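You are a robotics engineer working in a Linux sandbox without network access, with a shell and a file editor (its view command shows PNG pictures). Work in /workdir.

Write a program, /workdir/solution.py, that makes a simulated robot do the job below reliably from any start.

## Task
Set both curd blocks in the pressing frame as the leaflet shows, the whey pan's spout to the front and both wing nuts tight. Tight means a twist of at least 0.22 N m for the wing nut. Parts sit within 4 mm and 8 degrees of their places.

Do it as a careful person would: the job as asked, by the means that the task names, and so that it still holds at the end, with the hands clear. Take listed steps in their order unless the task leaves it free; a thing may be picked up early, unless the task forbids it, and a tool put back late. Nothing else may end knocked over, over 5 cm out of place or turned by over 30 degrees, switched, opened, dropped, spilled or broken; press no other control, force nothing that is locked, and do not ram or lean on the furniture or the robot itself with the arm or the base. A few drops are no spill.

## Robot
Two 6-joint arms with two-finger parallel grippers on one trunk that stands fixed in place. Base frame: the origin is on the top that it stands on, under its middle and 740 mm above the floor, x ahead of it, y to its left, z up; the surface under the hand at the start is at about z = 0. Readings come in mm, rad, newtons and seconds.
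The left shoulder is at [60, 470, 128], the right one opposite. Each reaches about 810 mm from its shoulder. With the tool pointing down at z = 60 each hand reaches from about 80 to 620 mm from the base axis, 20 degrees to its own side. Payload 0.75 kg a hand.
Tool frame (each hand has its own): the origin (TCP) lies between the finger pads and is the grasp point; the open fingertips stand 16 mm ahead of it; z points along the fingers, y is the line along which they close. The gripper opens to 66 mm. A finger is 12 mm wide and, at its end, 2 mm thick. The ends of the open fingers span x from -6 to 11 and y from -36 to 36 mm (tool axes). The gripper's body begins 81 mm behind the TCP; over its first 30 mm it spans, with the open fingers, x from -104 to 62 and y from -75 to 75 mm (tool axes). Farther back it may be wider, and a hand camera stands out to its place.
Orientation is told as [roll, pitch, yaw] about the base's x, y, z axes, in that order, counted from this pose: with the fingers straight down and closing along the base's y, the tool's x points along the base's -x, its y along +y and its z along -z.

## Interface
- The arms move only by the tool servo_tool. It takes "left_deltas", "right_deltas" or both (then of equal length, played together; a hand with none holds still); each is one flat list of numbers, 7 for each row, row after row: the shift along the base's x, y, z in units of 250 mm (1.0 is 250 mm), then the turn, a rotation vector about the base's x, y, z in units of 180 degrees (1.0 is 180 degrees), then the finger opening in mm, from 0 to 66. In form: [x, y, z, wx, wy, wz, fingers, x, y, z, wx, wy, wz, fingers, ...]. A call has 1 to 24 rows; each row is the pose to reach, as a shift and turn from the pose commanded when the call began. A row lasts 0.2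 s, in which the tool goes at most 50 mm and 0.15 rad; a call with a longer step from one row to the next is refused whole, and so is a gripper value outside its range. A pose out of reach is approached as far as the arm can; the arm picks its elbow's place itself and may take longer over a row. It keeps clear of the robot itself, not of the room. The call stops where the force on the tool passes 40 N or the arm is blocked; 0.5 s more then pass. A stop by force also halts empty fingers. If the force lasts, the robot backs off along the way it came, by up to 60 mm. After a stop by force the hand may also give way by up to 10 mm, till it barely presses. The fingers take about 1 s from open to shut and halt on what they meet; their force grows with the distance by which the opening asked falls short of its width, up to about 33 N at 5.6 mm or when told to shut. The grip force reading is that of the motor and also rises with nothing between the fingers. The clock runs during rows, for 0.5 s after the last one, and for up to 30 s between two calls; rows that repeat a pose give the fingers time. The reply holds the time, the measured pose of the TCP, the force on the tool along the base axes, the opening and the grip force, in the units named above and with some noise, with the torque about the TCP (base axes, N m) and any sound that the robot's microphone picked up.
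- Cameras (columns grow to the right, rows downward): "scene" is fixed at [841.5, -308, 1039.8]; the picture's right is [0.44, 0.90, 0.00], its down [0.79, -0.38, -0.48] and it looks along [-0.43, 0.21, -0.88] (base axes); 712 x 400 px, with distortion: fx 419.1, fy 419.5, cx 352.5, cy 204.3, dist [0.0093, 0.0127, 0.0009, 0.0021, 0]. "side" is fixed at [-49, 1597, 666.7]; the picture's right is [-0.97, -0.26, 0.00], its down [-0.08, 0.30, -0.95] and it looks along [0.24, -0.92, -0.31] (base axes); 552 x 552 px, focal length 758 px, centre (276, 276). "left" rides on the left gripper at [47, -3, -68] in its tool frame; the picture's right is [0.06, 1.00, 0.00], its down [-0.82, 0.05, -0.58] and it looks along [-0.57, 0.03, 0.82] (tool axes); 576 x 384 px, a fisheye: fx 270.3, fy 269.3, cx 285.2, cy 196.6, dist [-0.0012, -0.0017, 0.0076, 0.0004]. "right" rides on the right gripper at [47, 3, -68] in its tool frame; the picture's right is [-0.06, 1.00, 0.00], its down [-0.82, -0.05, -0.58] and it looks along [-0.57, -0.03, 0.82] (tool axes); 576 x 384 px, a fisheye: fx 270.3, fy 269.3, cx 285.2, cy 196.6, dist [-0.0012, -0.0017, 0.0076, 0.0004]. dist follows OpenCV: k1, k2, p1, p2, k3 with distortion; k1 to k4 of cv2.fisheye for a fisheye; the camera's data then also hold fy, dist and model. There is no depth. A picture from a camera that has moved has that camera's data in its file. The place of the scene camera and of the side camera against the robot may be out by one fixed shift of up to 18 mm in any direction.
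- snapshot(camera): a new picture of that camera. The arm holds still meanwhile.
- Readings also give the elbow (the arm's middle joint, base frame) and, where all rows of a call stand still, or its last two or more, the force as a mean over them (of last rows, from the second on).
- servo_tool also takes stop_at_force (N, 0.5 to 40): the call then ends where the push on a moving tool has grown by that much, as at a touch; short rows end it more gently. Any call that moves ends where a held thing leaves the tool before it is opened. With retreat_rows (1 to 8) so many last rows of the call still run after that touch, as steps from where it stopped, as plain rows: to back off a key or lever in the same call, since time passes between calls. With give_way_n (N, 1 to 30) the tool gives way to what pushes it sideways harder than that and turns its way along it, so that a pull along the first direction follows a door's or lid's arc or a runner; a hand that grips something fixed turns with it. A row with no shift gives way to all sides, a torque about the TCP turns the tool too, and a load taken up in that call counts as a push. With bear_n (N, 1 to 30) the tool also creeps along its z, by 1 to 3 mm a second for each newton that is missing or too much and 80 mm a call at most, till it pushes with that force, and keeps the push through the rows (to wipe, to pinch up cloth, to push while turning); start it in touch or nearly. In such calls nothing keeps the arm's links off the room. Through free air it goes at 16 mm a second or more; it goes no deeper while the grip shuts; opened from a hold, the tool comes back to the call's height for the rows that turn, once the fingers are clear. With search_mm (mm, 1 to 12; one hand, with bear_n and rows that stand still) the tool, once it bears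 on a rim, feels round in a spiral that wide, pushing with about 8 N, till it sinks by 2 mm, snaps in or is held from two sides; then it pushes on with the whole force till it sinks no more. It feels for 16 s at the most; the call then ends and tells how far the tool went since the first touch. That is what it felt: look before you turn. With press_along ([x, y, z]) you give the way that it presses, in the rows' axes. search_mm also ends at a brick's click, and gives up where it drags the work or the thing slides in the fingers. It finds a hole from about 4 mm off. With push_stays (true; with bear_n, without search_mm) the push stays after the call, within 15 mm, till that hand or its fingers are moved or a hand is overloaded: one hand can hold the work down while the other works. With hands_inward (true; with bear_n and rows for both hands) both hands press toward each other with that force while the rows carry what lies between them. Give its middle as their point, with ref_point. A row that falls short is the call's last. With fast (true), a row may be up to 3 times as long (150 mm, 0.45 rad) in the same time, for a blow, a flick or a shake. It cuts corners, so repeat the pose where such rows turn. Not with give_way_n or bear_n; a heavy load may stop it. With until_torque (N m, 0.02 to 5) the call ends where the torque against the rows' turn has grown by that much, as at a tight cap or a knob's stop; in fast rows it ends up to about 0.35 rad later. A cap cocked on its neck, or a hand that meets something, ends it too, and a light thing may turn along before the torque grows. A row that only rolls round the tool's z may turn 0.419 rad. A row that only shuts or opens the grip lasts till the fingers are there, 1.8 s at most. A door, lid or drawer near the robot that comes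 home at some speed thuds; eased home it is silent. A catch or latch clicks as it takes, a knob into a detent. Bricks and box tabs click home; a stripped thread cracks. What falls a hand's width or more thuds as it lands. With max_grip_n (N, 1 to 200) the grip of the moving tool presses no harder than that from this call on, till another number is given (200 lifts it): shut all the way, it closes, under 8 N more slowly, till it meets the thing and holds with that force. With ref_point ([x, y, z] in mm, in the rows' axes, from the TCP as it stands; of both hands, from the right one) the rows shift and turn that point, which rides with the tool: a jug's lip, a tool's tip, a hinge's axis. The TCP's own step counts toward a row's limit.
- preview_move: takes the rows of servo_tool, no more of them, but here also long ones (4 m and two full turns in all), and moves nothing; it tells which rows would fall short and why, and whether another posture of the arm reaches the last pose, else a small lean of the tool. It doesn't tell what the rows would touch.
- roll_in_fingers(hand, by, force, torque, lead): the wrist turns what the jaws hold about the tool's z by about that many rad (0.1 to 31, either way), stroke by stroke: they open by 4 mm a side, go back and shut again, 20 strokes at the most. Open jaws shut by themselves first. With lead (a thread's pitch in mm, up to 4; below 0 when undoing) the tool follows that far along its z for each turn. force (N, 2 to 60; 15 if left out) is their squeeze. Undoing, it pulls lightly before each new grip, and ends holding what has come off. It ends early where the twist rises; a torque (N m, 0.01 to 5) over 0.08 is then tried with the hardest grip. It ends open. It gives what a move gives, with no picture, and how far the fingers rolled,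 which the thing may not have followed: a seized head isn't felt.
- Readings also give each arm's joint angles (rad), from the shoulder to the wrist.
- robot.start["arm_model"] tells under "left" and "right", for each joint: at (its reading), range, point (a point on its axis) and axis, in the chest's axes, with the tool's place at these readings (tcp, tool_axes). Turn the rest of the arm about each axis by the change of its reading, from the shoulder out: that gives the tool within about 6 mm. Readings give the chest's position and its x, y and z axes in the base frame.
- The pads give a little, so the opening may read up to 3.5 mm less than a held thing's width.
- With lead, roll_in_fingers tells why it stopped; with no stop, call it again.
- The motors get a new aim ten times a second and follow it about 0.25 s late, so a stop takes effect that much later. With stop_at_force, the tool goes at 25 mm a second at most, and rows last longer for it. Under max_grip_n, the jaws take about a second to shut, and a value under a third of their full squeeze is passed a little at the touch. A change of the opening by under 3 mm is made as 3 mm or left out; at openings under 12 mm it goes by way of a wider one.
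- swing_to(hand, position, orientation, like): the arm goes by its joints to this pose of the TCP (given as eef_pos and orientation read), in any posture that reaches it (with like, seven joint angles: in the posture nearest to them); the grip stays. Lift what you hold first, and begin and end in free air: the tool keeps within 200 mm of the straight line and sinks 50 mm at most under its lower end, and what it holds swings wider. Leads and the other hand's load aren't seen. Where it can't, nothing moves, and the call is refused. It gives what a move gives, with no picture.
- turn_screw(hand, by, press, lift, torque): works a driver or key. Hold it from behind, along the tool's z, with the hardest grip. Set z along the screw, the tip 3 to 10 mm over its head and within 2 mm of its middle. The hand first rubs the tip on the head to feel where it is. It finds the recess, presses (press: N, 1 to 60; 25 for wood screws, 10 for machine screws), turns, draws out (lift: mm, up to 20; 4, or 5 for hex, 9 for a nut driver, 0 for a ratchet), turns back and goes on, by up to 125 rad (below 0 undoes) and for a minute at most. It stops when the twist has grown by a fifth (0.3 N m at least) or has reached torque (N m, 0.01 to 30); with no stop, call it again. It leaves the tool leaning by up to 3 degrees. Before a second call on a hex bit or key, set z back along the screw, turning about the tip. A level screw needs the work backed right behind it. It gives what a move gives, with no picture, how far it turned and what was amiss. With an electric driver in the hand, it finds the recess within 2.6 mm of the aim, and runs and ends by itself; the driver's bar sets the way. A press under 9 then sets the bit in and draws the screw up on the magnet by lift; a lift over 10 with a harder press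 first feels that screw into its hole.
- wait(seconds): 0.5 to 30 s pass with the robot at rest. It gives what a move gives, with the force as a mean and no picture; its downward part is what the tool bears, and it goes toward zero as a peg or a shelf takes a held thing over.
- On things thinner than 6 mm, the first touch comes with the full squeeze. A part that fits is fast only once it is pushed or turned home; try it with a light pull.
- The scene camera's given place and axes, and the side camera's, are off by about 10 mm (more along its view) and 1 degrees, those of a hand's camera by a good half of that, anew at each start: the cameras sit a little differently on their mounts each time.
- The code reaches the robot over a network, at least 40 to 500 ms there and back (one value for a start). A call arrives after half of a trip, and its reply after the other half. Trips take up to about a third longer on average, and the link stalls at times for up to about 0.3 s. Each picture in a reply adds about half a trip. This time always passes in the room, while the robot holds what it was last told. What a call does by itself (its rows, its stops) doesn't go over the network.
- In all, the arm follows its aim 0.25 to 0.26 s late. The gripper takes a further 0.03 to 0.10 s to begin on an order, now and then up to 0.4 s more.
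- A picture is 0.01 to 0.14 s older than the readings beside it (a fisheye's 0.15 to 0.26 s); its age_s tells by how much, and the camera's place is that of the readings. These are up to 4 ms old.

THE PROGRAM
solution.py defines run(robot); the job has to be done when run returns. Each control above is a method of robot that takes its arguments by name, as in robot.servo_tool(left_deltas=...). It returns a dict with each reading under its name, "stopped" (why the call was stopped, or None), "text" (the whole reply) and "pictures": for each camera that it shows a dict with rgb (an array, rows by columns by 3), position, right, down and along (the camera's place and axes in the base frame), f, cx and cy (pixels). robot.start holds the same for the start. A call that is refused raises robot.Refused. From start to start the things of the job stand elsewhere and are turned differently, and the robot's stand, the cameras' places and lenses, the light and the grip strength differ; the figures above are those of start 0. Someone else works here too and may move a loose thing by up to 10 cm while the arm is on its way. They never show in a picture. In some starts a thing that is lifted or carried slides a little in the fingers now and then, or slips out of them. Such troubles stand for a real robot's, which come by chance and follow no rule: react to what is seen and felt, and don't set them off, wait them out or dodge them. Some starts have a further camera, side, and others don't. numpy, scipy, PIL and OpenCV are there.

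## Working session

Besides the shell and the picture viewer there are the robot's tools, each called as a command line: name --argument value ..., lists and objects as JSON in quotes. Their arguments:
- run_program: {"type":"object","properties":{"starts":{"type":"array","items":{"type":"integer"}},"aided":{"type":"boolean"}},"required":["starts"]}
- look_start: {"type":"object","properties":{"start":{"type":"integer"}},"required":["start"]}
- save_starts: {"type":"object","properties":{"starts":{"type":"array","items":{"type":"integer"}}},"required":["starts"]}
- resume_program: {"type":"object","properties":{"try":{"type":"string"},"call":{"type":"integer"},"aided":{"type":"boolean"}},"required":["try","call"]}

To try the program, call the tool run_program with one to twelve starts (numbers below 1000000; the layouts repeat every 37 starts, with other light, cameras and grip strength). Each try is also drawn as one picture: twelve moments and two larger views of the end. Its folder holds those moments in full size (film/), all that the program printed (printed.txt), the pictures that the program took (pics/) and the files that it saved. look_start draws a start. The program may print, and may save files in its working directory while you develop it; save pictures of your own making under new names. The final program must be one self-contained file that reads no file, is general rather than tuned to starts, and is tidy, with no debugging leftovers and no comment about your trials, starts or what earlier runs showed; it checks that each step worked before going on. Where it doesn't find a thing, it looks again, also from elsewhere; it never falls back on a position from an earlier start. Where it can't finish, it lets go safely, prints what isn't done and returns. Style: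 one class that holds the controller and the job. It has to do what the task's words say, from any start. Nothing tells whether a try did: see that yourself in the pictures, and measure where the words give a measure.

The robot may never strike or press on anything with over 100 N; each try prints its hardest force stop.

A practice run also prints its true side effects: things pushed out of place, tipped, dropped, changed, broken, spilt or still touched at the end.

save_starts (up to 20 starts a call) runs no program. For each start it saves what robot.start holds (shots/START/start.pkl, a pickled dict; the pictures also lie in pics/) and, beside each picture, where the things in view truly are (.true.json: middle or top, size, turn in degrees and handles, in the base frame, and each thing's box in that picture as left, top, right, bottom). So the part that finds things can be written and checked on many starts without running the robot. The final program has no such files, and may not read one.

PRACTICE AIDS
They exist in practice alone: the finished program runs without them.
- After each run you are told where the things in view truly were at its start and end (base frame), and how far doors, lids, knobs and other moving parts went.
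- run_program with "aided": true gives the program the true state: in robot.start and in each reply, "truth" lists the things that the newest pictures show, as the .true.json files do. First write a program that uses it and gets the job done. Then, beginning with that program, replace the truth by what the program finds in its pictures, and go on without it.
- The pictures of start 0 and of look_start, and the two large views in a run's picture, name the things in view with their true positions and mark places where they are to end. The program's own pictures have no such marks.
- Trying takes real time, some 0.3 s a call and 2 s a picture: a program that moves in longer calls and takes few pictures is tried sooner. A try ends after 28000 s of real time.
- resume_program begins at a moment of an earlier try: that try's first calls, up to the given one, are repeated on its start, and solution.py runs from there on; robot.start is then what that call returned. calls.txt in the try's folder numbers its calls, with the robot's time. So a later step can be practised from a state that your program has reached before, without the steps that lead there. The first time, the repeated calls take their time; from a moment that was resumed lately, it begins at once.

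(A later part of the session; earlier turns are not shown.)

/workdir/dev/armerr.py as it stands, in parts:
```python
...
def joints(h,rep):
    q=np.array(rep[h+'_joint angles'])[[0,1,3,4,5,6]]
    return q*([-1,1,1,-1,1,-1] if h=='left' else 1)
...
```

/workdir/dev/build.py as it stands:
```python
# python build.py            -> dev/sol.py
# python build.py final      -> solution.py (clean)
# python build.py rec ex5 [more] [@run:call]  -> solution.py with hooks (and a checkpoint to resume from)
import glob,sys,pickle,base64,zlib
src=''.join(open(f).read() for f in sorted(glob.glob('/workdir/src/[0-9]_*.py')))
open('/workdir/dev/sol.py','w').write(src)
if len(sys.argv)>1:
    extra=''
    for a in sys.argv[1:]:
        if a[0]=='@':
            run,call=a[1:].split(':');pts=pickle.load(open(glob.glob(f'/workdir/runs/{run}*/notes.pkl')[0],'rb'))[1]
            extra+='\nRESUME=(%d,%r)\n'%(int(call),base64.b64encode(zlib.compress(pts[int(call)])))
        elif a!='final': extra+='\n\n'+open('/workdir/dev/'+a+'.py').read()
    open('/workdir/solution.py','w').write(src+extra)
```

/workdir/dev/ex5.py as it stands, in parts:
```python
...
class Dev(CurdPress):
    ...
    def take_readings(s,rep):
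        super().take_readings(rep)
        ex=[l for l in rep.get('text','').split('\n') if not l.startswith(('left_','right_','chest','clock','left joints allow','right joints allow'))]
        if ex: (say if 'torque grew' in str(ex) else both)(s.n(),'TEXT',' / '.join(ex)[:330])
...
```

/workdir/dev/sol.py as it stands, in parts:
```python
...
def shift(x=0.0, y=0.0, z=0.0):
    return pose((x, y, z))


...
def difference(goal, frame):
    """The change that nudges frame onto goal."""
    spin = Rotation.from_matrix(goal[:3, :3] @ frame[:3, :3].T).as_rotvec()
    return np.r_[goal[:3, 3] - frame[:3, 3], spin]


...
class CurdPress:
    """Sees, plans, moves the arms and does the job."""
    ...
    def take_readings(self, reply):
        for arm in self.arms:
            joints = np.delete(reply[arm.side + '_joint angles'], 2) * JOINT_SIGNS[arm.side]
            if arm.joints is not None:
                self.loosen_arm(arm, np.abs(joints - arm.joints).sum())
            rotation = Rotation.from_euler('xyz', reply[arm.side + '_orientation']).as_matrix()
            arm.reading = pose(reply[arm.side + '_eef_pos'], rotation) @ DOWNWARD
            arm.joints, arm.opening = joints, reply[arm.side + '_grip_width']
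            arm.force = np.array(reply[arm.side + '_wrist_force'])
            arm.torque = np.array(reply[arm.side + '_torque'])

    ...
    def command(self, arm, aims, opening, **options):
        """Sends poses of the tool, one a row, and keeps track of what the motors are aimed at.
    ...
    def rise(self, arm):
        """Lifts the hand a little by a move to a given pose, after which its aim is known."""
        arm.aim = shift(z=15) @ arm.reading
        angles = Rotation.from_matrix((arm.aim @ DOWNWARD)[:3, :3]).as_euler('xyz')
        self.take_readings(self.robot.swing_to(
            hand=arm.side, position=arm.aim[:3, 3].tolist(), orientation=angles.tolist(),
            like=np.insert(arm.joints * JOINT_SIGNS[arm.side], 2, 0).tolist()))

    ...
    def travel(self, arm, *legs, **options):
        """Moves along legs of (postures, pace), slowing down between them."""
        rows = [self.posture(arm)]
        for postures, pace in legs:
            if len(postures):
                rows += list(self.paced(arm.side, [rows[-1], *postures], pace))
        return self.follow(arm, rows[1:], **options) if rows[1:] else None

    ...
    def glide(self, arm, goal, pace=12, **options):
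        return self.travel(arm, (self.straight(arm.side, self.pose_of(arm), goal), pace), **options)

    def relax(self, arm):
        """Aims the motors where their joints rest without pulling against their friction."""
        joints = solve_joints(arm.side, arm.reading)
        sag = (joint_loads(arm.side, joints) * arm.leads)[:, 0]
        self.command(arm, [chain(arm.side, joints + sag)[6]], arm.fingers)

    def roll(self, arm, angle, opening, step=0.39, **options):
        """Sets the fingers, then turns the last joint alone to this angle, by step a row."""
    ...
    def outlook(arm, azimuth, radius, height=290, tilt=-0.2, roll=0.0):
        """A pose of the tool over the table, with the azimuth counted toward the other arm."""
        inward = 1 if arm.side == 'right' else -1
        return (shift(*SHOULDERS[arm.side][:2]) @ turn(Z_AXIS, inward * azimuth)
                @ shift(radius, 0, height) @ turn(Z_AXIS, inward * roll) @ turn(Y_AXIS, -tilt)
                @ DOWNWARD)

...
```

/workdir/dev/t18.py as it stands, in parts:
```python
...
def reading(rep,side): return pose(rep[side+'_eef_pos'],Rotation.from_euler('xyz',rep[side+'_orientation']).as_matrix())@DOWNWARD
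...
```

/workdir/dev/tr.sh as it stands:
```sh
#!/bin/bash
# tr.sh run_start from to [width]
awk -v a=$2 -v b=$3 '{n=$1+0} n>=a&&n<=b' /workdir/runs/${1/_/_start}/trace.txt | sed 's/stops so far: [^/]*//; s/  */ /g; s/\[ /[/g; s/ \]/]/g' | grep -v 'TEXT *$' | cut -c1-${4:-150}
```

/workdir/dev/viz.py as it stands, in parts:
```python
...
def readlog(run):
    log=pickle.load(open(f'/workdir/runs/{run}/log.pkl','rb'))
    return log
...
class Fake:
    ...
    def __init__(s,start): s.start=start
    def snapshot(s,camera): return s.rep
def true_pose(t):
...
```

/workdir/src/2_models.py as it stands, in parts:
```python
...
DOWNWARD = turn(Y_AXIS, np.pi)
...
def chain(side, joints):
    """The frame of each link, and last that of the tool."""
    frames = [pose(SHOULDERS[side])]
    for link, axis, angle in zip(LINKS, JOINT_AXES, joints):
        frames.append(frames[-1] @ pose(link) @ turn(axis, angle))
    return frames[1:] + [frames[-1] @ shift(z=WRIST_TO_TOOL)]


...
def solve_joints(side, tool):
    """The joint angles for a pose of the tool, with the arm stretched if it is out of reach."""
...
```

View /workdir/tmp/look.png

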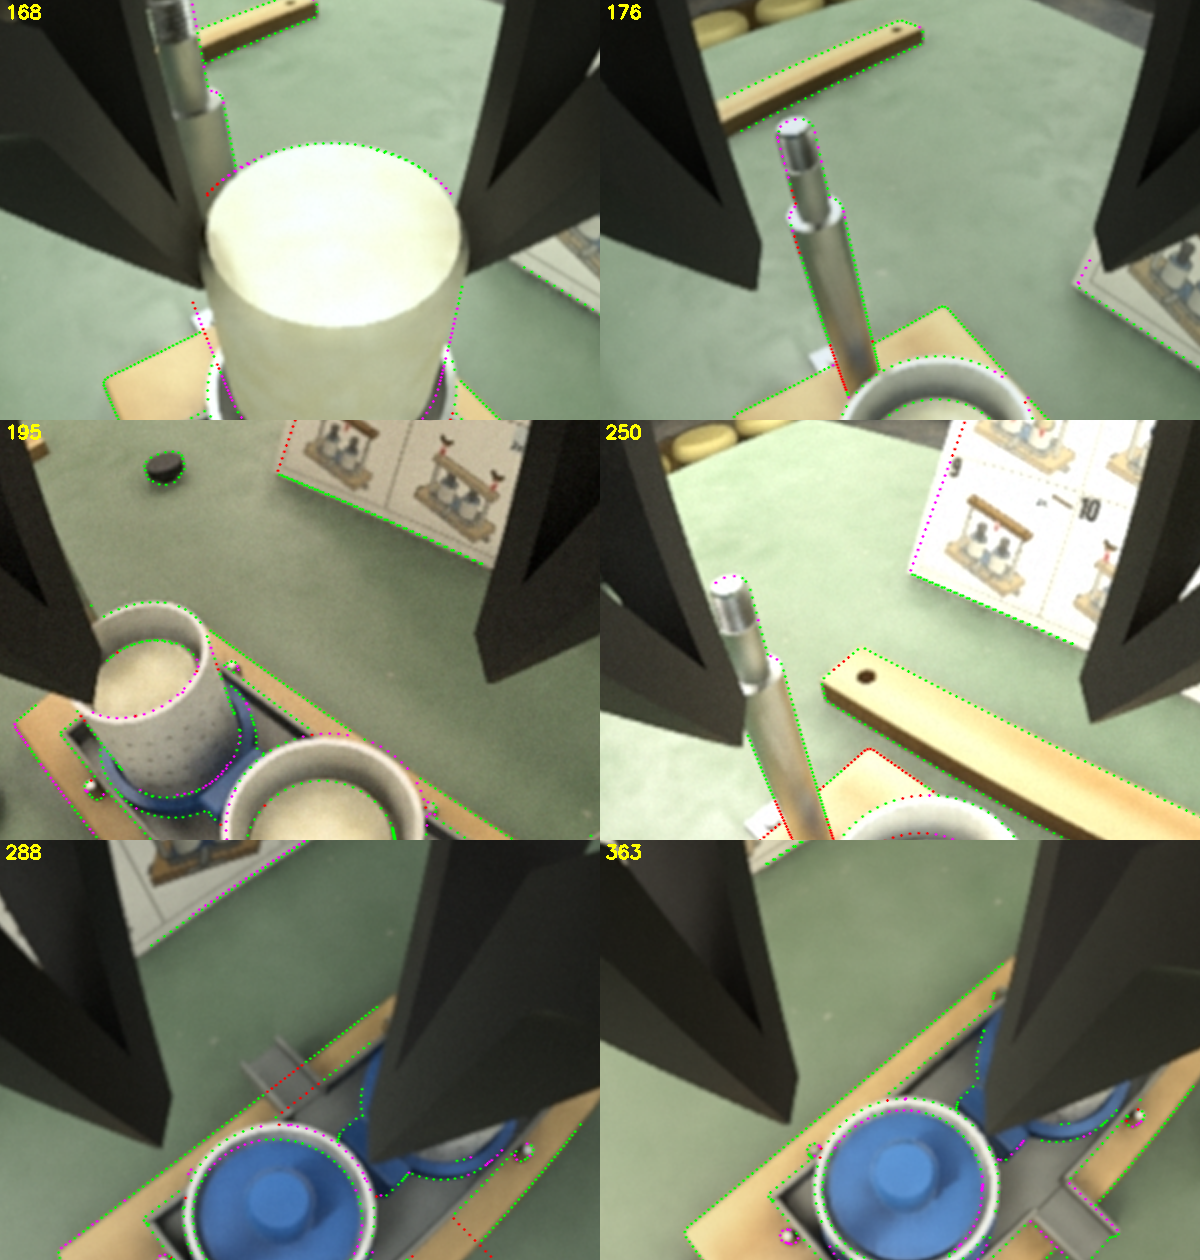

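```bash
cd /workdir/dev; export OPENBLAS_NUM_THREADS=1; ./tr.sh 019_3 160 190 130; echo; ./tr.sh 019_8 28 42 130; echo;  ./tr.sh 019_8 368 376 130; grep -h "TAKE\|not seated\|failed" ../runs/019_start3/trace.txt | cut -c1-100
```

```text
 160 glide err [0.1 -0.3 1.1] [0.1 0.1 -0.2] F [1.1 1.2 -2.5] w 66.1 
 161 look r mould sup 0.68 rel [0. -0.2 0.3] lean 0.2 yaw 0.2 | fr90 le100 pa85 ba100 gu76 mo36 mo68 cu100 fo100 sp78
161 CHECKPOINT curd
161 TAKE curd right tilt 0 cost 0.0 relay [454.1 -273.3 -0.]
 164 look r curd sup 1.00 rel [222.9 -273.8 -0.1] lean 0.1 yaw 30.0 | fr88 le82 cu100
 166 look r curd sup 1.00 rel [222.8 -274.1 -0.1] lean 0.1 yaw 30.0 | fr68 le90 cu100
 167 glide err [0.2 -0.6 -0.6] [-0. 0.1 -0.1] F [0.6 1.3 2.] w 66.1 
 168 fingers 0 -> 44.7 F [0.6 1.2 2.1]
 169 glide err [1. 0.6 2.3] [-0.1 0. 0.2] F [-0.1 -1. -4.9] w 44.1 
 170 look r curd sup 0.62 rel [224.7 -272.8 31.8] lean 1.3 yaw 30.1 inhand [1.5 -0.5 0.7] [-0.2 -1. 0.] | fr77 le85 cu62
170 PUT [-18.9 18.9 -12.3 11.]
171 TEXT stopped in row 11 (right hand): the held thing left the tool; the commanded pose is now the measured one
171 put failed curd
171 PUT [-18.9 18.9 -12.3 11.]
172 LOST curd [232.1 2. 175.5]
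 173 fingers 66.0 -> 65.8 F [-3.4 -9.2 -5.3]
 174 look r curd sup 0.00 rel [2.1 2. 0.] lean 0.0 yaw 0.0 | fr86 le99 pa71 ba86 gu87 mo96 mo91 cu0 cu87 fo90 sp88 pa100
 177 look l curd sup 0.00 rel [2.1 2. 0.] lean 0.0 yaw 0.0 | fr68 le84 pa67 ba100 gu90 mo92 mo92 cu92 fo100 sp75 sp75
 180 look r curd sup 0.00 rel [2.1 2. 0.] lean 0.0 yaw 0.0 | fr72 le91 pa51 ba100 gu71 mo61 mo77 cu91 fo100 sp88 sp69 nu82 nu82
 183 look l curd sup 0.00 rel [2.1 2. 0.] lean 0.0 yaw 0.0 | fr66 le100 pa68 ba100 gu96 mo86 cu0 fo100 fo100 sp100 sp81 pa100 nu83
 186 look r curd sup 0.00 rel [2.1 2. 0.] lean 0.0 yaw 0.0 | fr84 le87 pa67 ba93 gu77 mo72 mo87 cu0 fo97 fo100 sp79 sp95 pa100 nu6
186 refound curd [232.1 2. 0.] -> [452. -264.7 -0.] lean 0
186 TAKE curd right tilt 0 cost 0.0 relay [452. -264.7 -0.]
 188 look r curd sup 1.00 rel [221.5 -265.4 -0.] lean 0.1 yaw 30.0 | fr89 le81 pa50 cu100
 190 look r curd sup 1.00 rel [221.1 -265.5 -0.] lean 0.1 yaw 30.0 | fr76 le87 cu100

 29 look l pan sup 0.89 rel [-144.8 237.1 -20.3] lean 0.1 yaw 37.9 | fr84 le97 pa89 ba98 gu99 mo86 mo100 cu84 cu97 nu75 nu100
 31 look l pan sup 0.81 rel [-144.7 237. -20.3] lean 0.2 yaw 37.7 | fr89 le100 pa81 ba100 gu100 mo100
 32 glide err [0.8 0.5 0.6] [0.2 -0.3 -0.1] F [0.6 -0.9 2.] w 17.2 
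 33 glide err [0.2 0.6 -0.2] [0.1 -0.2 0.] F [-0.5 -0.8 2.8] w 17.2 
 34 fingers 0 -> 2.3 F [-1.1 -0.3 9.]
35 TEXT stopped in row 9 (left hand): the held thing left the tool; the commanded pose is now the measured one
35 LOST pan [225.4 296.2 32.1]
 36 fingers 66.0 -> 65.5 F [-0.9 -0.2 -0.9]
 37 look l pan sup 0.08 rel [-142.7 236.4 -20.4] lean 0.1 yaw -0.1 | fr82 le89 pa8 ba94 gu98 mo99 mo100 cu83 cu79 nu76 nu91
 39 look l pan sup 0.08 rel [-142.7 236.4 -20.4] lean 0.1 yaw -0.1 | fr85 le91 pa8 ba100 gu98 mo99 cu100 cu92 sp88 pa100 pa90
39 refound pan [225.4 296.2 0.] -> [229. 298.1 -0.] lean 0
39 TAKE pan left tilt 8 cost 1.2 [229. 298.1 -0.]
 41 look l pan sup 0.88 rel [-139.3 237.8 -20.5] lean 0.0 yaw 40.2 | fr86 le95 pa88 ba98 gu97 mo100 cu94 cu98

 369 look l spring sup 0.73 rel [-94.6 -175.9 -84.9] lean 0.5 yaw -45.2 | fr80 pa69 gu77 mo99 sp73 nu97 nu100
 370 glide err [-2.8 -0. 1.4] [-0.1 -0.3 -0.3] F [4.9 -11.8 -0.4] w 42.9 
 371 glide err [1.1 0.3 0.7] [-0.3 0.1 0.1] F [-2.2 6.8 -0.1] w 42.9 
 372 glide err [0.2 -0.8 -1.5] [-0.1 -0.3 0.1] F [0.7 -2.7 2.] w 42.9 
 373 fingers 0 -> 27.3 F [-0.8 3.6 3.1]
374 TEXT stopped in row 9 (left hand): the held thing left the tool; the commanded pose is now the measured one
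374 LOST spring [273.8 -65.6 33.2]
 375 fingers 66.0 -> 65.9 F [-2.5 6. -1.4]
 376 look l spring sup 0.04 rel [-95.3 -175.4 -84.8] lean 0.3 yaw -0.2 | fr85 le50 pa74 gu83 mo100 sp4 nu97 nu100
27 TAKE pan left tilt 8 cost 1.3  [315.2 331.2   0. ]
63 TAKE guide left tilt 0 cost 0.1  [421.9 353.4   0. ]
86 TAKE mould right tilt 32 cost 1.0  [ 582.1 -302.3   -0. ]
90 take failed mould
92 TAKE mould right tilt 32 cost 1.1  [ 503.2 -334.7    0. ]
125 TAKE mould right tilt 32 cost 1.2  [ 348.1 -184.8    0. ]
161 TAKE curd right tilt 0 cost 0.0 relay [ 454.1 -273.3   -0. ]
171 put failed curd
186 TAKE curd right tilt 0 cost 0.0 relay [ 452.  -264.7   -0. ]
215 TAKE curd left tilt 0 cost 1.0  [230.   -2.1  -0.1]
240 not seated curd
240 TAKE curd right tilt 32 cost 2.7  [537.8 -42.3  -0. ]
255 put failed curd
271 TAKE curd left tilt 0 cost 1.0  [229.1   0.3   0. ]
300 not seated curd
300 TAKE curd left tilt 0 cost 2.9  [375.8 114.8  26.2]
302 take failed curd
315 TAKE curd left tilt 8 cost 1.5  [408.9 206.6  -0. ]
318 take failed curd
337 TAKE curd left tilt 8 cost 1.6  [408.9 205.4  -0. ]
340 take failed curd
```

View /workdir/runs/019_start3/film.png

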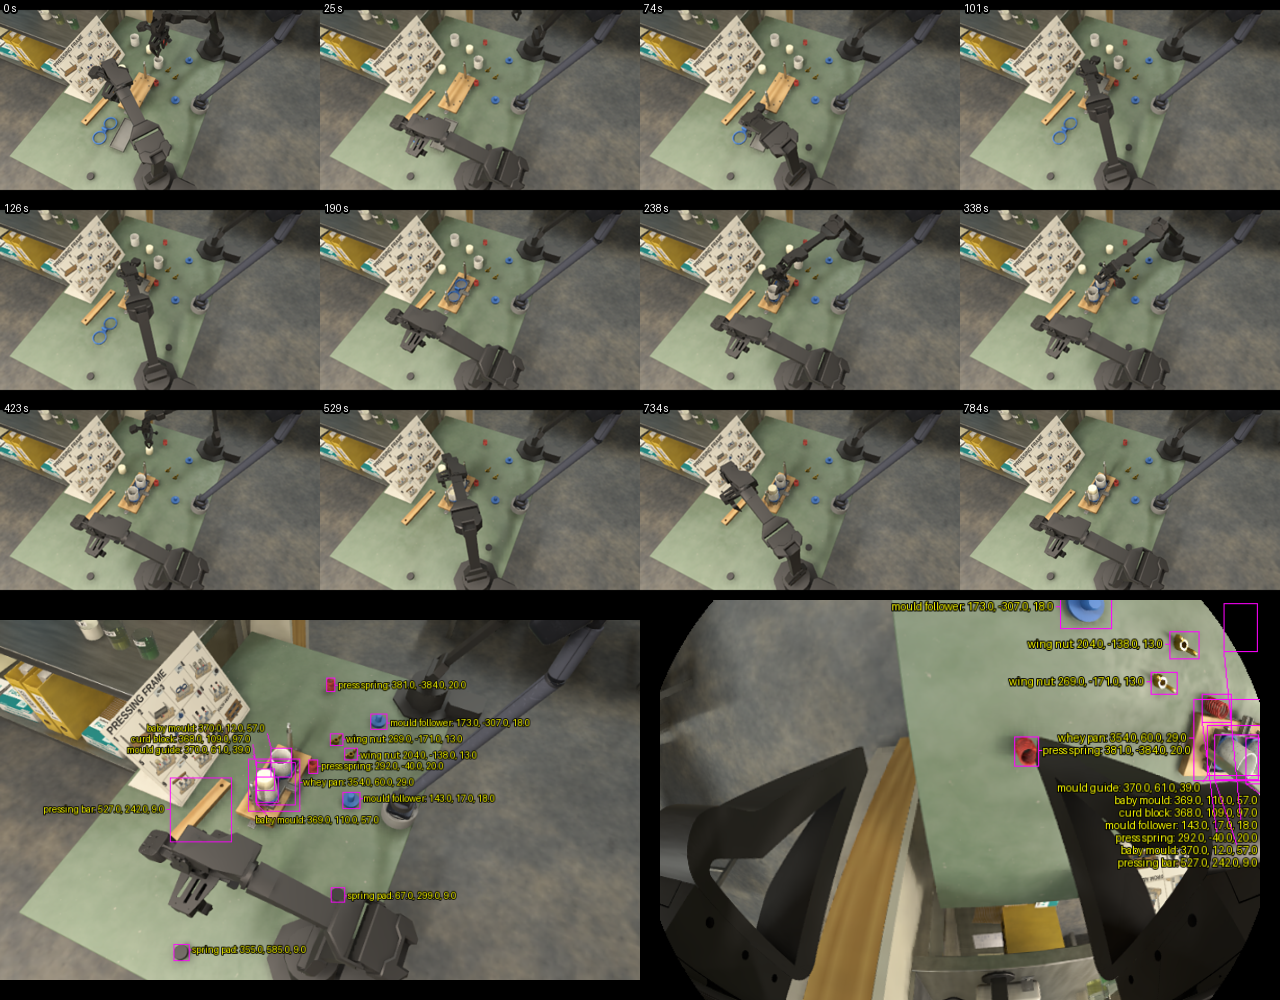

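```bash
cd /workdir/dev; export OPENBLAS_NUM_THREADS=1; grep -n "TAKE nut\|tight\|CHECK.*nut" ../runs/019_start9/trace.txt ../runs/019_start14/trace.txt | cut -c1-130; ./tr.sh 019_9 598 628 140 | cut -d'|' -f1
```

```text
../runs/019_start9/trace.txt:436:484 CHECKPOINT nut
../runs/019_start9/trace.txt:437:484 TAKE nut right tilt 0 cost 0.1  [ 169.4 -326.1   -0. ]
../runs/019_start9/trace.txt:462:516 CHECKPOINT tighten
../runs/019_start9/trace.txt:520:609 tight right gap 0.1
../runs/019_start9/trace.txt:523:611 CHECKPOINT nut
../runs/019_start9/trace.txt:524:611 TAKE nut right tilt 0 cost 1.2  [ 269.5 -344.8   -0.3]
../runs/019_start14/trace.txt:494:546 CHECKPOINT nut
../runs/019_start14/trace.txt:495:546 TAKE nut right tilt 0 cost 0.1  [ 165.9 -174.    -0. ]
 598 look r nut sup 0.90 rel [-0. 0. -9.4] lean 0.1 yaw 56.7 
 600 roll q6 -1.670 () tool [0.5 -108.1 179.5] F [0.5 -1.1 -0.8] T 0.08 0.02 -0.01 w 66.0 False
603 TEXT stopped in row 16 (right hand): the torque grew by the amount asked; the commanded pose is now the measured one
 603 roll q6 1.206 (0.08,) tool [1.4 -108.8 180.4] F [0.3 -0.1 0.5] T -0.10 -0.03 0.02 w 27.6 True
 604 roll q6 1.227 () tool [1.4 -108.8 180.4] F [0.4 -0.5 -0.1] T -0.02 0.00 0.01 w 27.6 False
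 605 roll q6 1.253 () tool [1.5 -108.9 180.4] F [1.1 -1.8 -0.8] T 0.01 0.02 0.12 w 28.1 False
 606 roll q6 1.260 () tool [1.4 -108.9 180.4] F [0. -1.6 0.8] T 0.11 -0.10 0.37 w 28.1 False
 607 roll q6 1.283 () tool [1.4 -108.9 180.4] F [-0.6 -1.2 -0.2] T 0.20 -0.22 0.57 w 28.1 False
 608 roll q6 1.136 () tool [1.4 -108.9 180.3] F [1. 0.4 1.4] T -0.15 0.06 -0.02 w 27.6 False
 609 fingers 66.0 -> 65.8 F [1.5 1. 1.9]
609 tight right gap 0.1
 610 look r nut sup 0.97 rel [0.2 0. -9.9] lean 0.1 yaw -61.1 
 611 glide err [0.9 0.5 6.4] [0.8 -0.6 0.1] F [0.3 0.2 -2.5] w 65.8 
611 CHECKPOINT nut
611 TAKE nut right tilt 0 cost 1.2 [269.5 -344.8 -0.3]
 613 look r nut sup 0.82 rel [5.2 -363.8 -164.1] lean 0.2 yaw 21.9 
 615 look r nut sup 0.82 rel [5.2 -363.6 -164.1] lean 0.2 yaw 22.1 
 616 glide err [-0. -0.2 5.5] [0.2 -0.9 0.3] F [0.7 0.7 2.1] w 34.7 
 617 glide err [1.9 -0.2 6.] [0. -1.3 0.] F [-2.6 -2.3 1.5] w 34.7 
 618 glide err [2.1 0.8 5.2] [0.1 -1.1 0.] F [-1.2 -0.8 1.8] w 34.7 
 619 glide err [0.9 -0.5 4.] [0.1 -1. 0.] F [-0.3 0.7 2.] w 34.7 
 620 fingers 0 -> 20.0 F [0.5 0.2 6.3]
 621 glide err [0.6 0. 4.5] [0.1 -0.7 0.1] F [1. -0.7 -5.5] w 20.0 
 622 look r nut sup 1.00 rel [6.6 -363.7 -129.9] lean 1.6 yaw 22.0 inhand [0.2 0.1 -4.] [-1. 1. -0.] 
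622 PUT [-9.1 17.7 -4.2 6.3]
 626 look r nut sup 0.96 rel [1.9 3.8 25.6] lean 0.7 yaw -70.4 inhand [0.4 0.1 -4.5] [-1.1 1.1 -0.] 
627 TEXT right hand out of reach, approached as far as the arm can: row 1 (row 1: the arm is stretched; short by 5.0 mm and 0.0 rad)
 628 look r nut sup 1.00 rel [1.4 3. 36.6] lean 1.1 yaw -70.0 inhand [0.6 0.2 -4.6] [-1.2 1.4 -0.] 
```

```bash
cd /workdir/dev; export OPENBLAS_NUM_THREADS=1; ./tr.sh 019_14 546 600 150 | cut -d'|' -f1; grep -m2 "stopped in" ../runs/019_start14/trace.txt; for s in 3 8 4 9; do grep "PUT\|stopped in" ../runs/019_start$s/trace.txt | cut -c1-32 | tr -s ' ' | tr '\n' ';'; echo; done
```

```text
 546 look l bar sup 0.88 rel [0.5 0.4 0.1] lean 0.2 yaw 0.1 
546 CHECKPOINT nut
546 TAKE nut right tilt 0 cost 0.1 [165.9 -174. -0.]
 549 look r nut sup 0.83 rel [-201.3 -24.8 -164.7] lean 0.2 yaw -35.5 
 551 look r nut sup 0.77 rel [-201.2 -24.7 -164.7] lean 0.2 yaw -35.6 
 552 glide err [-0. 0.5 -0.1] [-0.3 0. -0.1] F [0. 1.9 3.3] w 35.0 
 553 fingers 0 -> 19.9 F [1. 1.7 6.]
 554 glide err [0.7 0.6 0.4] [0.1 -0.1 -0.1] F [0.2 0.2 -4.9] w 19.9 
 555 look r nut sup 0.91 rel [-200.8 -23.2 -134.7] lean 1.5 yaw -35.5 inhand [0.3 -0.3 0.] [0. 1.4 0.1] 
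555 PUT [-21.2 18.1 -7.6 9.7]
 558 look r nut sup 0.98 rel [-0.2 -0.1 62.5] lean 0.5 yaw 88.8 inhand [0.5 -0.4 -0.2] [0.1 1.8 -0.1] 
 560 look r nut sup 0.99 rel [0.3 0.4 17.6] lean 0.2 yaw 89.0 inhand [0.6 -0.4 -0.3] [0.1 1.9 -0.] 
 561 glide err [0.2 -0.9 -0.2] [-0. 0.1 -0.1] F [4.4 3.3 1.] w 19.9 
 562 look r nut sup 1.00 rel [0.2 0.4 7.3] lean 0.1 yaw 89.0 inhand [0.7 -0.4 -0.4] [0.1 2. -0.] 
 563 glide err [0.8 -0.2 3.5] [0.3 -0.2 -0.1] F [4.5 5.8 3.7] w 19.9 
 564 look r nut sup 0.99 rel [0.9 1.2 2.3] lean 0.5 yaw 89.1 inhand [0.6 -0.4 -0.4] [0.1 1.9 -0.] 
 565 glide err [1. -0.2 2.8] [0.6 -0.5 -0.1] F [2. 1.4 12.4] w 19.9 
 566 look r nut sup 0.98 rel [1.2 1.2 1.9] lean 0.6 yaw 89.2 inhand [0.7 -0.4 -0.4] [0.1 2. 0.1] 
 567 glide err [0.8 -0.1 -1.3] [0.1 -0. -0.] F [-4.4 -4.6 -3.8] w 19.9 
 568 look r nut sup 0.99 rel [0.8 1.2 6.1] lean 0.1 yaw 89.2 inhand [0.7 -0.3 -0.4] [0.1 2.2 0.2] 
 569 glide err [-0.4 -1.2 -0.4] [-0.3 0.4 0.] F [4. 4.4 -0.1] w 19.9 
 570 look r nut sup 0.98 rel [-0.4 -0.2 6.5] lean 0.6 yaw 89.3 inhand [0.8 -0.3 -0.4] [0.1 2.3 0.2] 
 571 glide err [0.4 -0.4 2.5] [0. -0.2 0.3] F [5. 5.8 1.9] w 19.9 
 572 look r nut sup 0.99 rel [0.4 0.7 1.2] lean 0.2 yaw 89.4 inhand [0.8 -0.4 -0.4] [0.2 2.4 0.3] 
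 573 glide err [0.2 -0.7 2.4] [0.2 -0.3 -0.1] F [5.1 4.6 2.6] w 19.9 
 574 glide err [0.2 -0.6 2.3] [0. -0.1 -0.1] F [-4.8 -5.7 -1.2] w 19.9 
575 TEXT / stopped in row 4 (right hand): the force on the tool passed its limit at 40 N (the readings are from after the stop); the commanded pose is
 575 glide err [0.6 -1.9 0.3] [-0.3 -0.1 -0.2] F [-2. -1.4 -2.6] w 19.8 stopped in row 4 (right hand): the force on the tool passed its limit at 40 N 
 578 glide err [-0.2 1.5 14.3] [0.9 0.4 -0.1] F [-0.6 -0.1 -3.5] w 18.6 
 579 look r nut sup 0.92 rel [-0.1 1.3 26.8] lean 4.3 yaw 23.8 inhand [2.9 -0.5 0.1] [0.2 0.4 22.3] 
579 not caught
579 PUT [-21.4 18.7 -8. 10.2]
 582 look r nut sup 0.89 rel [0.7 4.4 38.1] lean 0.5 yaw -69.4 inhand [3. -0.6 -0.] [0.2 0.3 22.3] 
 584 look r nut sup 0.91 rel [0.7 2.2 28.2] lean 1.7 yaw -69.3 inhand [2.9 -0.6 0.] [0.3 0.2 22.3] 
 585 glide err [0.1 0.1 8.2] [1. -1. -0.] F [1.1 1.1 2.2] w 18.6 
 586 look r nut sup 0.97 rel [0.2 1.9 15.8] lean 1.5 yaw -69.3 inhand [2.9 -0.6 -0.] [0.3 0.2 22.3] 
 587 glide err [-1.4 -0.7 6.9] [0.4 -0.5 0.1] F [-0.4 -0.1 0.2] w 18.6 
 588 look r nut sup 0.93 rel [-1.3 0.4 13.8] lean 0.6 yaw -69.3 inhand [3. -0.6 -0.] [0.4 0.2 22.3] 
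 589 glide err [-0.3 0.2 3.8] [0.5 -0.4 0.1] F [-2.7 -2.7 -1.3] w 18.6 
 590 look r nut sup 0.95 rel [-0. 1.8 10.7] lean 0.7 yaw -69.3 inhand [2.9 -0.6 -0.] [0.4 0.2 22.3] 
 591 glide err [-1.1 -0.9 3.7] [0.1 -0.3 0.1] F [-1. 0.1 0.6] w 18.6 
 592 look r nut sup 0.97 rel [-1.1 0.7 10.6] lean 0.3 yaw -69.3 inhand [2.9 -0.6 -0.] [0.4 0.2 22.3] 
 593 glide err [0.1 0.8 1.3] [0.2 -0.3 -0.] F [-2.9 -2.3 -1.] w 18.6 
 594 look r nut sup 0.98 rel [-0. 2. 8.2] lean 0.3 yaw -69.3 inhand [3. -0.6 -0.] [0.4 0.2 22.3] 
 595 glide err [-1.3 -0.3 1.3] [-0.1 0.1 0.1] F [-1. -0.3 -0.9] w 18.6 
 596 look r nut sup 0.97 rel [-1.1 0.8 8.2] lean 0.2 yaw -69.3 inhand [3. -0.6 -0.] [0.4 0.2 22.3] 
 597 glide err [-0.3 0.1 1.6] [0.1 -0.2 0.1] F [1.5 1.8 0.9] w 18.6 
 598 look r nut sup 0.97 rel [-0.2 1.7 8.3] lean 0.2 yaw -69.2 inhand [3. -0.6 -0.1] [0.4 0.2 22.4] 
 599 glide err [0.2 0.4 3.5] [0.3 -0.2 0.1] F [4.8 3.4 1.] w 18.6 
 600 look r nut sup 0.97 rel [0.5 1.7 2.1] lean 0.4 yaw -69.2 inhand [2.9 -0.6 -0.] [0.4 0.2 22.4] 
575 TEXT stops so far: 1, the hardest at 40 N / stopped in row 4 (right hand): the force on the tool passed its limit at 40 N (the readings are from after the stop); the commanded pose is now the measured one
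   575 glide err [ 0.6 -1.9  0.3] [-0.3 -0.1 -0.2] F [-2.  -1.4 -2.6] w 19.8 stopped in row 4 (right hand): the force on the tool passed its limit at 40 N (the readings are from after the stop); the commanded pose is now the measured one
36 PUT [-26.9 17. -8.5 6.9];72 PUT [-17.3 16.8 -10.8 8.9];100 PUT [-22.1 18.8 -6.7 9.3;134 PUT [-21.6 16. -6.7 10.9;170 PUT [-18.9 18.9 -12.3 11. ;171 TEXT stopped in row 11 (righ;171 PUT [-18.9 18.9 -12.3 11. ;197 PUT [-8. 19.7 -7.7 10.4];226 PUT [-18.1 16.4 -13.3 7.6;253 PUT [-11.5 20.2 -11.5 9.7;255 PUT [-12.5 19.4 -11.6 9.8;280 PUT [-17.5 15.8 -15.2 8.4;
35 TEXT stopped in row 9 (left h;49 PUT [-19.1 24.7 -3.3 7.6];76 PUT [-15.9 19.9 -2.4 8.5];128 PUT [-20.7 17.6 0.4 7. ;169 PUT [-24.2 18.2 -7.8 6.1;209 PUT [-29.5 19.2 -8.2 8. ;237 PUT [-19.1 18.9 -1. 11.3;264 PUT [-29.2 18.2 -8. 7.5;305 PUT [-18.5 19.2 -2.8 9.2;344 PUT [-25.9 18.4 -6.4 7. ;374 TEXT stopped in row 9 (left ;
37 PUT [-26.2 14.8 -8.7 6.8];74 PUT [-19.4 15.7 -5.5 9. ];124 PUT [-21.4 16.7 -7.3 5.3;159 PUT [-22.4 16.9 -4.8 5.6;194 PUT [-22.5 17.5 -5.6 5.6;217 PUT [-23.1 16.6 -7.6 6.8;240 PUT [-23.2 17.4 -6.1 6. ;268 PUT [-21.4 16.3 -6.1 5.7;296 TEXT stopped in row 7 (left ;
39 PUT [-26.1 15.4 -10.8 6.9];63 PUT [-19.4 18.1 -6.2 7.9];158 PUT [-17.5 15.9 -10.8 6.6;182 PUT [-21.9 14.3 -4.1 5.7;206 PUT [-21.1 16. -5.4 7. ;231 PUT [-20.5 15.7 -5.9 6.1;256 PUT [-25.5 18.2 -5.1 7.2;277 PUT [-25.9 18.8 -4.5 7.5;298 PUT [-23.2 18. -5.2 6.2;330 PUT [-21.5 19.5 -6. 5.5;351 PUT [-24.6 17.9 -5.3 6.4;374 PUT [-21.8 17.5 -5.3 7. ;395 PUT [-20. 17.1 -8.5 7.5;424 PUT [-21.4 17.1 -7.1 7.8;458 PUT [-23.9 18.6 -9.5 7.8;493 PUT [-23.5 17.9 -5.2 7.1;603 TEXT stopped in row 16 (righ;622 PUT [-9.1 17.7 -4.2 6.3];
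```

```bash
cd /workdir/dev; export OPENBLAS_NUM_THREADS=1; cat > t29.py <<'E'
from viz import *
import sys
log=readlog(sys.argv[1].replace('_','_start'))
for n in range(int(sys.argv[2]),int(sys.argv[3])+1):
    name,kw,rep=log[n]
    if name=='snapshot': continue
    side='left' if 'left_deltas' in kw else 'right';R=np.reshape(kw.get(side+'_deltas',np.zeros(7)),(-1,7))
    print(n,name,len(R),'rows',(R[[0,len(R)//2,-1],:3]*250).round(1).tolist(),(R[-1,3:6]*180).round(1),'pos',np.array(rep[side+'_eef_pos']),'F',rep[side+'_wrist_force'],'T',rep[side+'_torque'],rep[side+'_grip_width'],rep['clock'])
    ex=[l for l in rep.get('text','').split('\n') if not l.startswith(('left_','right_','chest','clock','left joints allow','right joints allow','stops so'))]
    if ex: print('    ',ex)
E
python t29.py 019_14 569 578; python look.py 019_14 564 572 579 600 s=3 crop=190,110,390,270 cols=2
```

```text
569 servo_tool 4 rows [[-4.5, -3.7, 10.2], [-5.3, -4.9, 11.0], [-5.3, -4.9, 11.0]] [ 0.7 -1.  -0.1] pos [ 364.4 -142.8  192.1] F [4.0, 4.4, -0.1] T [0.12, -0.07, 0.0] 19.9 947.6
571 servo_tool 7 rows [[1.3, 1.5, 0.0], [1.6, 1.9, -6.4], [1.6, 1.9, -7.7]] [ 0.5 -0.6 -0.1] pos [ 365.1 -142.1  186.9] F [5.0, 5.8, 1.9] T [-0.16, 0.08, -0.03] 19.9 950.1
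573 servo_tool 4 rows [[0.7, 0.3, 2.5], [0.6, -0.3, -0.0], [0.6, -0.3, -0.0]] [ 0.2  0.  -0.2] pos [ 365.  -142.3  186.9] F [5.1, 4.6, 2.6] T [-0.12, 0.04, 0.0] 19.9 951.9
574 servo_tool 4 rows [[2.3, 3.4, -9.5], [2.1, 4.2, -12.0], [2.1, 4.2, -12.0]] [-1.4  1.2  0.3] pos [ 365.  -142.2  186.7] F [-4.8, -5.7, -1.2] T [0.03, -0.12, 0.02] 19.9 953.4
575 servo_tool 4 rows [[-1.0, -2.0, -3.6], [-1.3, -1.4, -5.9], [-1.3, -1.4, -5.9]] [-0.3  0.3  0. ] pos [ 365.4 -143.5  184.7] F [-2.0, -1.4, -2.6] T [0.11, -0.09, 0.0] 19.8 955.1
     ['stopped in row 4 (right hand): the force on the tool passed its limit at 40 N (the readings are from after the stop); the commanded pose is now the measured one']
576 servo_tool 24 rows [[2.5, 4.3, 7.4], [3.4, 6.2, 6.2], [6.9, 5.0, 6.2]] [   2.8    5.4 -136. ] pos [ 370.8 -139.   194.3] F [-4.1, -4.0, -2.7] T [0.08, -0.07, 0.01] 19.6 961.0
577 servo_tool 24 rows [[-0.8, -1.4, -0.1], [-3.3, -7.3, 12.4], [-6.2, -7.8, 12.0]] [   5.    7. -131.] pos [ 367.8 -144.7  193.6] F [6.7, 5.8, 1.8] T [-0.13, 0.12, 0.04] 18.6 966.5
578 servo_tool 7 rows [[0.8, 1.4, 15.5], [0.7, 1.1, 19.6], [0.7, 1.0, 20.3]] [1.4 0.5 0.2] pos [ 367.5 -143.2  212.5] F [-0.6, -0.1, -3.5] T [0.05, -0.14, -0.05] 18.6 968.5
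```

View /workdir/tmp/look.png

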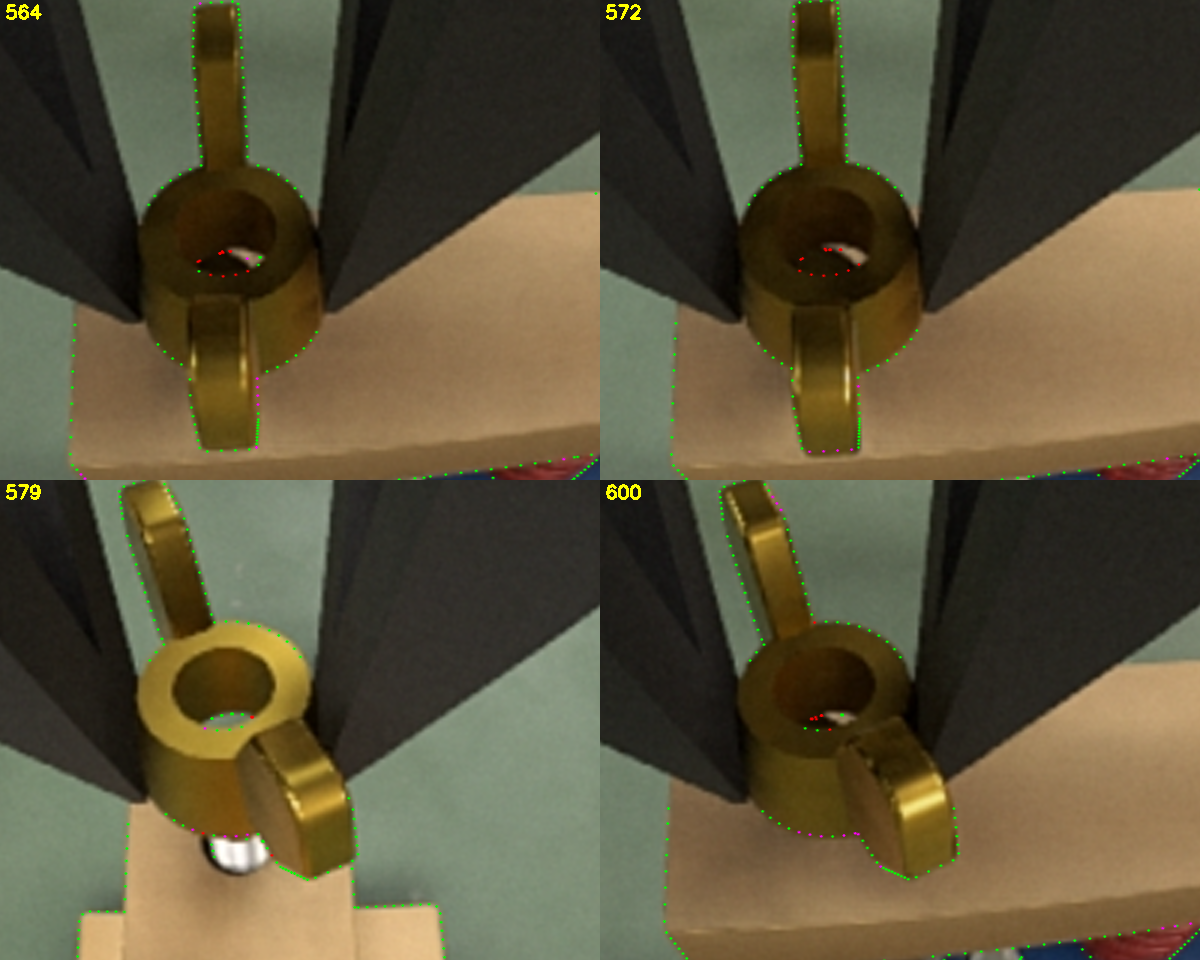

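```bash
cd /workdir/dev; export OPENBLAS_NUM_THREADS=1; cat > ex9.py <<'E'
def run(robot):
    np.set_printoptions(precision=1,suppress=True,linewidth=200)
    c=CurdPress(robot);arm=c.arms[1];c.rise(arm);c.rise(c.arms[0])
    P=c.outlook(arm,0.2,420,height=220,tilt=0)
    c.travel(arm,([solve_joints(arm.side,P)],36))
    def measure(tag):
        A=arm.aim;q=solve_joints(arm.side,A);out=[]
        for s in(1,-1):
            d=np.array([.04,.05,-.05,.04,.05,.04])*s
            c.command(arm,[chain(arm.side,q+d*f)[6] for f in(.5,1,1,1,.7,.4,.2,.1,0,0,0)],66)
            out.append(q-solve_joints(arm.side,arm.reading))
        print(tag,'sag',(out[0]+out[1])*500,'z',A[2,3].round(1))
    def stop(dz):
        A=arm.aim;r=c.command(arm,[shift(z=dz*k)@A for k in range(1,12)],66,stop_at_force=.5);print('stop',bool(r),'moved aim',difference(arm.aim,A)[:3])
    measure('first');c.relax(arm);stop(-2);measure('stop down');measure('again');c.relax(arm);stop(2);measure('stop up')
    c.rise(arm);measure('swing')
    c.relax(arm);print(c.roll(arm,arm.joints[5]+1,66,.08,until_torque=.02));measure('torque')
    c.travel(arm,([solve_joints(arm.side,c.outlook(arm,0.5,250,height=260,tilt=0))],36));measure('elsewhere');c.rise(arm);measure('swing')
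    c.travel(arm,([solve_joints(arm.side,c.outlook(arm,-0.1,500,height=200,tilt=0))],36));measure('far')
    A=arm.aim;c.command(arm,[shift(x=10*k)@A for k in range(1,9)],66);print(arm.reading[:3,3]-A[:3,3]);c.command(arm,[shift(x=10*k)@A for k in range(7,-1,-1)],66);measure('beyond')
    c.rise(arm);measure('swing')
E
python build.py ex9
```

```text
(no output)
```

run_program --starts '[0]'

```text
start 0: the program ran to its end; ended at 90 s after 38 calls; force stops 0; side effects: none; picture: runs/020_start0/film.png
truly, at the start (base frame, mm): whey pan middle [269.0, 236.0, 9.0], turned -96.0 degrees; mould guide middle [424.0, 214.0, 15.0], turned 63.0 degrees; baby mould middle [462.0, -181.0, 33.0], turned 122.0 degrees; curd block middle [348.0, -289.0, 23.0], turned -72.0 degrees; mould follower middle [678.0, -317.0, 18.0], turned -125.0 degrees; press spring middle [270.0, -559.0, 20.0], turned 52.0 degrees; spring pad middle [258.0, -12.0, 9.0], turned 103.0 degrees; baby mould middle [503.0, -342.0, 33.0], turned -9.0 degrees; curd block middle [425.0, -328.0, 23.0], turned -92.0 degrees; mould follower middle [150.0, -351.0, 18.0], turned 15.0 degrees; press spring middle [439.0, -410.0, 20.0], turned 47.0 degrees; spring pad middle [281.0, 426.0, 9.0], turned -151.0 degrees; pressing bar middle [469.0, 384.0, 9.0], turned 2.0 degrees; wing nut middle [218.0, -244.0, 13.0], turned -81.0 degrees; wing nut middle [266.0, -344.0, 13.0], turned -109.0 degrees; leaflet middle [664.0, 49.0, 133.0], turned -95.0 degrees
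truly, at the end (base frame, mm): whey pan middle [269.0, 236.0, 9.0], turned -96.0 degrees; mould guide middle [424.0, 214.0, 15.0], turned 63.0 degrees; baby mould middle [462.0, -181.0, 33.0], turned 122.0 degrees; curd block middle [348.0, -289.0, 23.0], turned -72.0 degrees; mould follower middle [678.0, -317.0, 18.0], turned -125.0 degrees; press spring middle [270.0, -559.0, 20.0], turned 52.0 degrees; spring pad middle [258.0, -12.0, 9.0], turned 103.0 degrees; baby mould middle [503.0, -342.0, 33.0], turned -9.0 degrees; curd block middle [425.0, -328.0, 23.0], turned -92.0 degrees; mould follower middle [150.0, -351.0, 18.0], turned 15.0 degrees; press spring middle [439.0, -410.0, 20.0], turned 47.0 degrees; spring pad middle [281.0, 426.0, 9.0], turned -151.0 degrees; pressing bar middle [469.0, 384.0, 9.0], turned 2.0 degrees; wing nut middle [218.0, -244.0, 13.0], turned -81.0 degrees; wing nut middle [266.0, -344.0, 13.0], turned -109.0 degrees; cordless electrode middle [845.0, -520.0, 263.0], turned 0.0 degrees
first sag [  0.3 -22.6  -3.8   1.    1.8  -0.3] z 233.9
stop True moved aim [  0.   0. -22.]
stop down sag [  0.5 -25.4  78.1  -0.9 -81.9   1.7] z 213.9
again sag [ -0.5 -24.4  75.    1.6 -78.3  -1.3] z 213.9
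stop True moved aim [ 0.  0. 22.]
stop up sag [  2.  -25.   11.7  -2.5 -15.7   3.4] z 261.0
swing sag [  0.7 -19.9  -8.7  -0.4   3.1   1.1] z 275.2
False
torque sag [  1.  -19.8  -5.7  -0.6  -0.8   2.3] z 277.1
elsewhere sag [ 0.4 -9.7 -7.  -0.3  0.1  1.1] z 263.6
swing sag [-3.5 -8.1 -8.8  2.6  2.  -3.6] z 275.5
far sag [ -1.  -27.7  -4.2   1.9  -0.4   0.7] z 204.2
[40.3 -1.5 -8.7]
beyond sag [   7.9  147.3 -284.4    1.   107.8    6.6] z 204.2
swing sag [  0.3 -25.8  -2.1   2.6  -3.5  -0.5] z 212.7
```

```bash
cd /workdir/dev; export OPENBLAS_NUM_THREADS=1; cat ../runs/020_start0/calls.txt | sed -n 5,9p | cut -c1-300; python - <<'E'
s=open('ex9.py').read().split("    measure('first')")[0]
s+='''    old=c.take_readings
    def tr(rep):
        old(rep);ex=[l for l in rep['text'].split('\\n') if 'stop' in l and 'so far' not in l]
        if ex: print('   ',ex[0][:200])
    c.take_readings=tr
    P=shift(380,-520,100)@DOWNWARD;low=shift(z=-88)@P
    def home(): c.travel(arm,([solve_joints(arm.side,P)],20))
    home();measure('first');stop(-2);c.rise(arm);home()
    c.glide(arm,low,8,touching=True);print(arm.force);print(c.roll(arm,arm.joints[5]+.6,66,.08,until_torque=.02));home();measure('torque');measure('again');c.rise(arm);home();measure('swing')
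    c.glide(arm,shift(z=-45)@low,6,touching=True);print(arm.force);home();measure('force');c.rise(arm);home();measure('swing')
'''
open('ex10.py','w').write(s)
E
python build.py ex10
```

```text
5 10.7 s servo_tool
6 11.5 s servo_tool
7 12.6 s servo_tool
8 15.3 s servo_tool
9 18.1 s servo_tool
```

run_program --starts '[0]'

```text
start 0: the program ran to its end; ended at 64 s after 28 calls; force stops 1, the hardest at 60 N; side effects: none; picture: runs/021_start0/film.png
truly, at the start (base frame, mm): whey pan middle [269.0, 236.0, 9.0], turned -96.0 degrees; mould guide middle [424.0, 214.0, 15.0], turned 63.0 degrees; baby mould middle [462.0, -181.0, 33.0], turned 122.0 degrees; curd block middle [348.0, -289.0, 23.0], turned -72.0 degrees; mould follower middle [678.0, -317.0, 18.0], turned -125.0 degrees; press spring middle [270.0, -559.0, 20.0], turned 52.0 degrees; spring pad middle [258.0, -12.0, 9.0], turned 103.0 degrees; baby mould middle [503.0, -342.0, 33.0], turned -9.0 degrees; curd block middle [425.0, -328.0, 23.0], turned -92.0 degrees; mould follower middle [150.0, -351.0, 18.0], turned 15.0 degrees; press spring middle [439.0, -410.0, 20.0], turned 47.0 degrees; spring pad middle [281.0, 426.0, 9.0], turned -151.0 degrees; pressing bar middle [469.0, 384.0, 9.0], turned 2.0 degrees; wing nut middle [218.0, -244.0, 13.0], turned -81.0 degrees; wing nut middle [266.0, -344.0, 13.0], turned -109.0 degrees; leaflet middle [664.0, 49.0, 133.0], turned -95.0 degrees
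truly, at the end (base frame, mm): whey pan middle [269.0, 236.0, 9.0], turned -96.0 degrees; mould guide middle [424.0, 214.0, 15.0], turned 63.0 degrees; baby mould middle [462.0, -181.0, 33.0], turned 122.0 degrees; curd block middle [348.0, -289.0, 23.0], turned -72.0 degrees; mould follower middle [678.0, -317.0, 18.0], turned -125.0 degrees; press spring middle [270.0, -559.0, 20.0], turned 52.0 degrees; spring pad middle [258.0, -12.0, 9.0], turned 103.0 degrees; baby mould middle [503.0, -342.0, 33.0], turned -9.0 degrees; curd block middle [425.0, -328.0, 23.0], turned -92.0 degrees; mould follower middle [150.0, -351.0, 18.0], turned 15.0 degrees; press spring middle [439.0, -410.0, 20.0], turned 47.0 degrees; spring pad middle [281.0, 426.0, 9.0], turned -151.0 degrees; pressing bar middle [469.0, 384.0, 9.0], turned 2.0 degrees; wing nut middle [218.0, -244.0, 13.0], turned -81.0 degrees; wing nut middle [266.0, -344.0, 13.0], turned -109.0 degrees; leaflet middle [664.0, 49.0, 133.0], turned -95.0 degrees
first sag [  1.  -16.3  -6.   -0.2   1.5   1.1] z 105.9
    stopped in row 3 (right hand): the force on the tool changed by as much as was asked; the commanded pose now lies on the row's line, as far along as the tool got
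stop True moved aim [  0.   0. -22.]
[-7.7  2.5 26.1]
    stopped in row 5 (right hand): the torque grew by the amount asked; the commanded pose is now the measured one
True
torque sag [ 4.7 -7.9 -0.6 -5.4  5.9 19.6] z 110.8
again sag [  3.1 -10.2   1.1  -5.9   3.5  15.2] z 110.8
swing sag [ -1.4 -20.9  -1.9   2.1  -1.2  -0.8] z 99.3
    stopped in row 19 (right hand): the force on the tool passed its limit at 60 N (the readings are from after the stop); the commanded pose is now the measured one
[-2.5  0.6  8.8]
force sag [  3.4 -12.4   5.5  -0.8  -2.5  10.6] z 110.1
swing sag [  1.6 -14.3  -8.2  -1.2   2.    2.9] z 99.6
```

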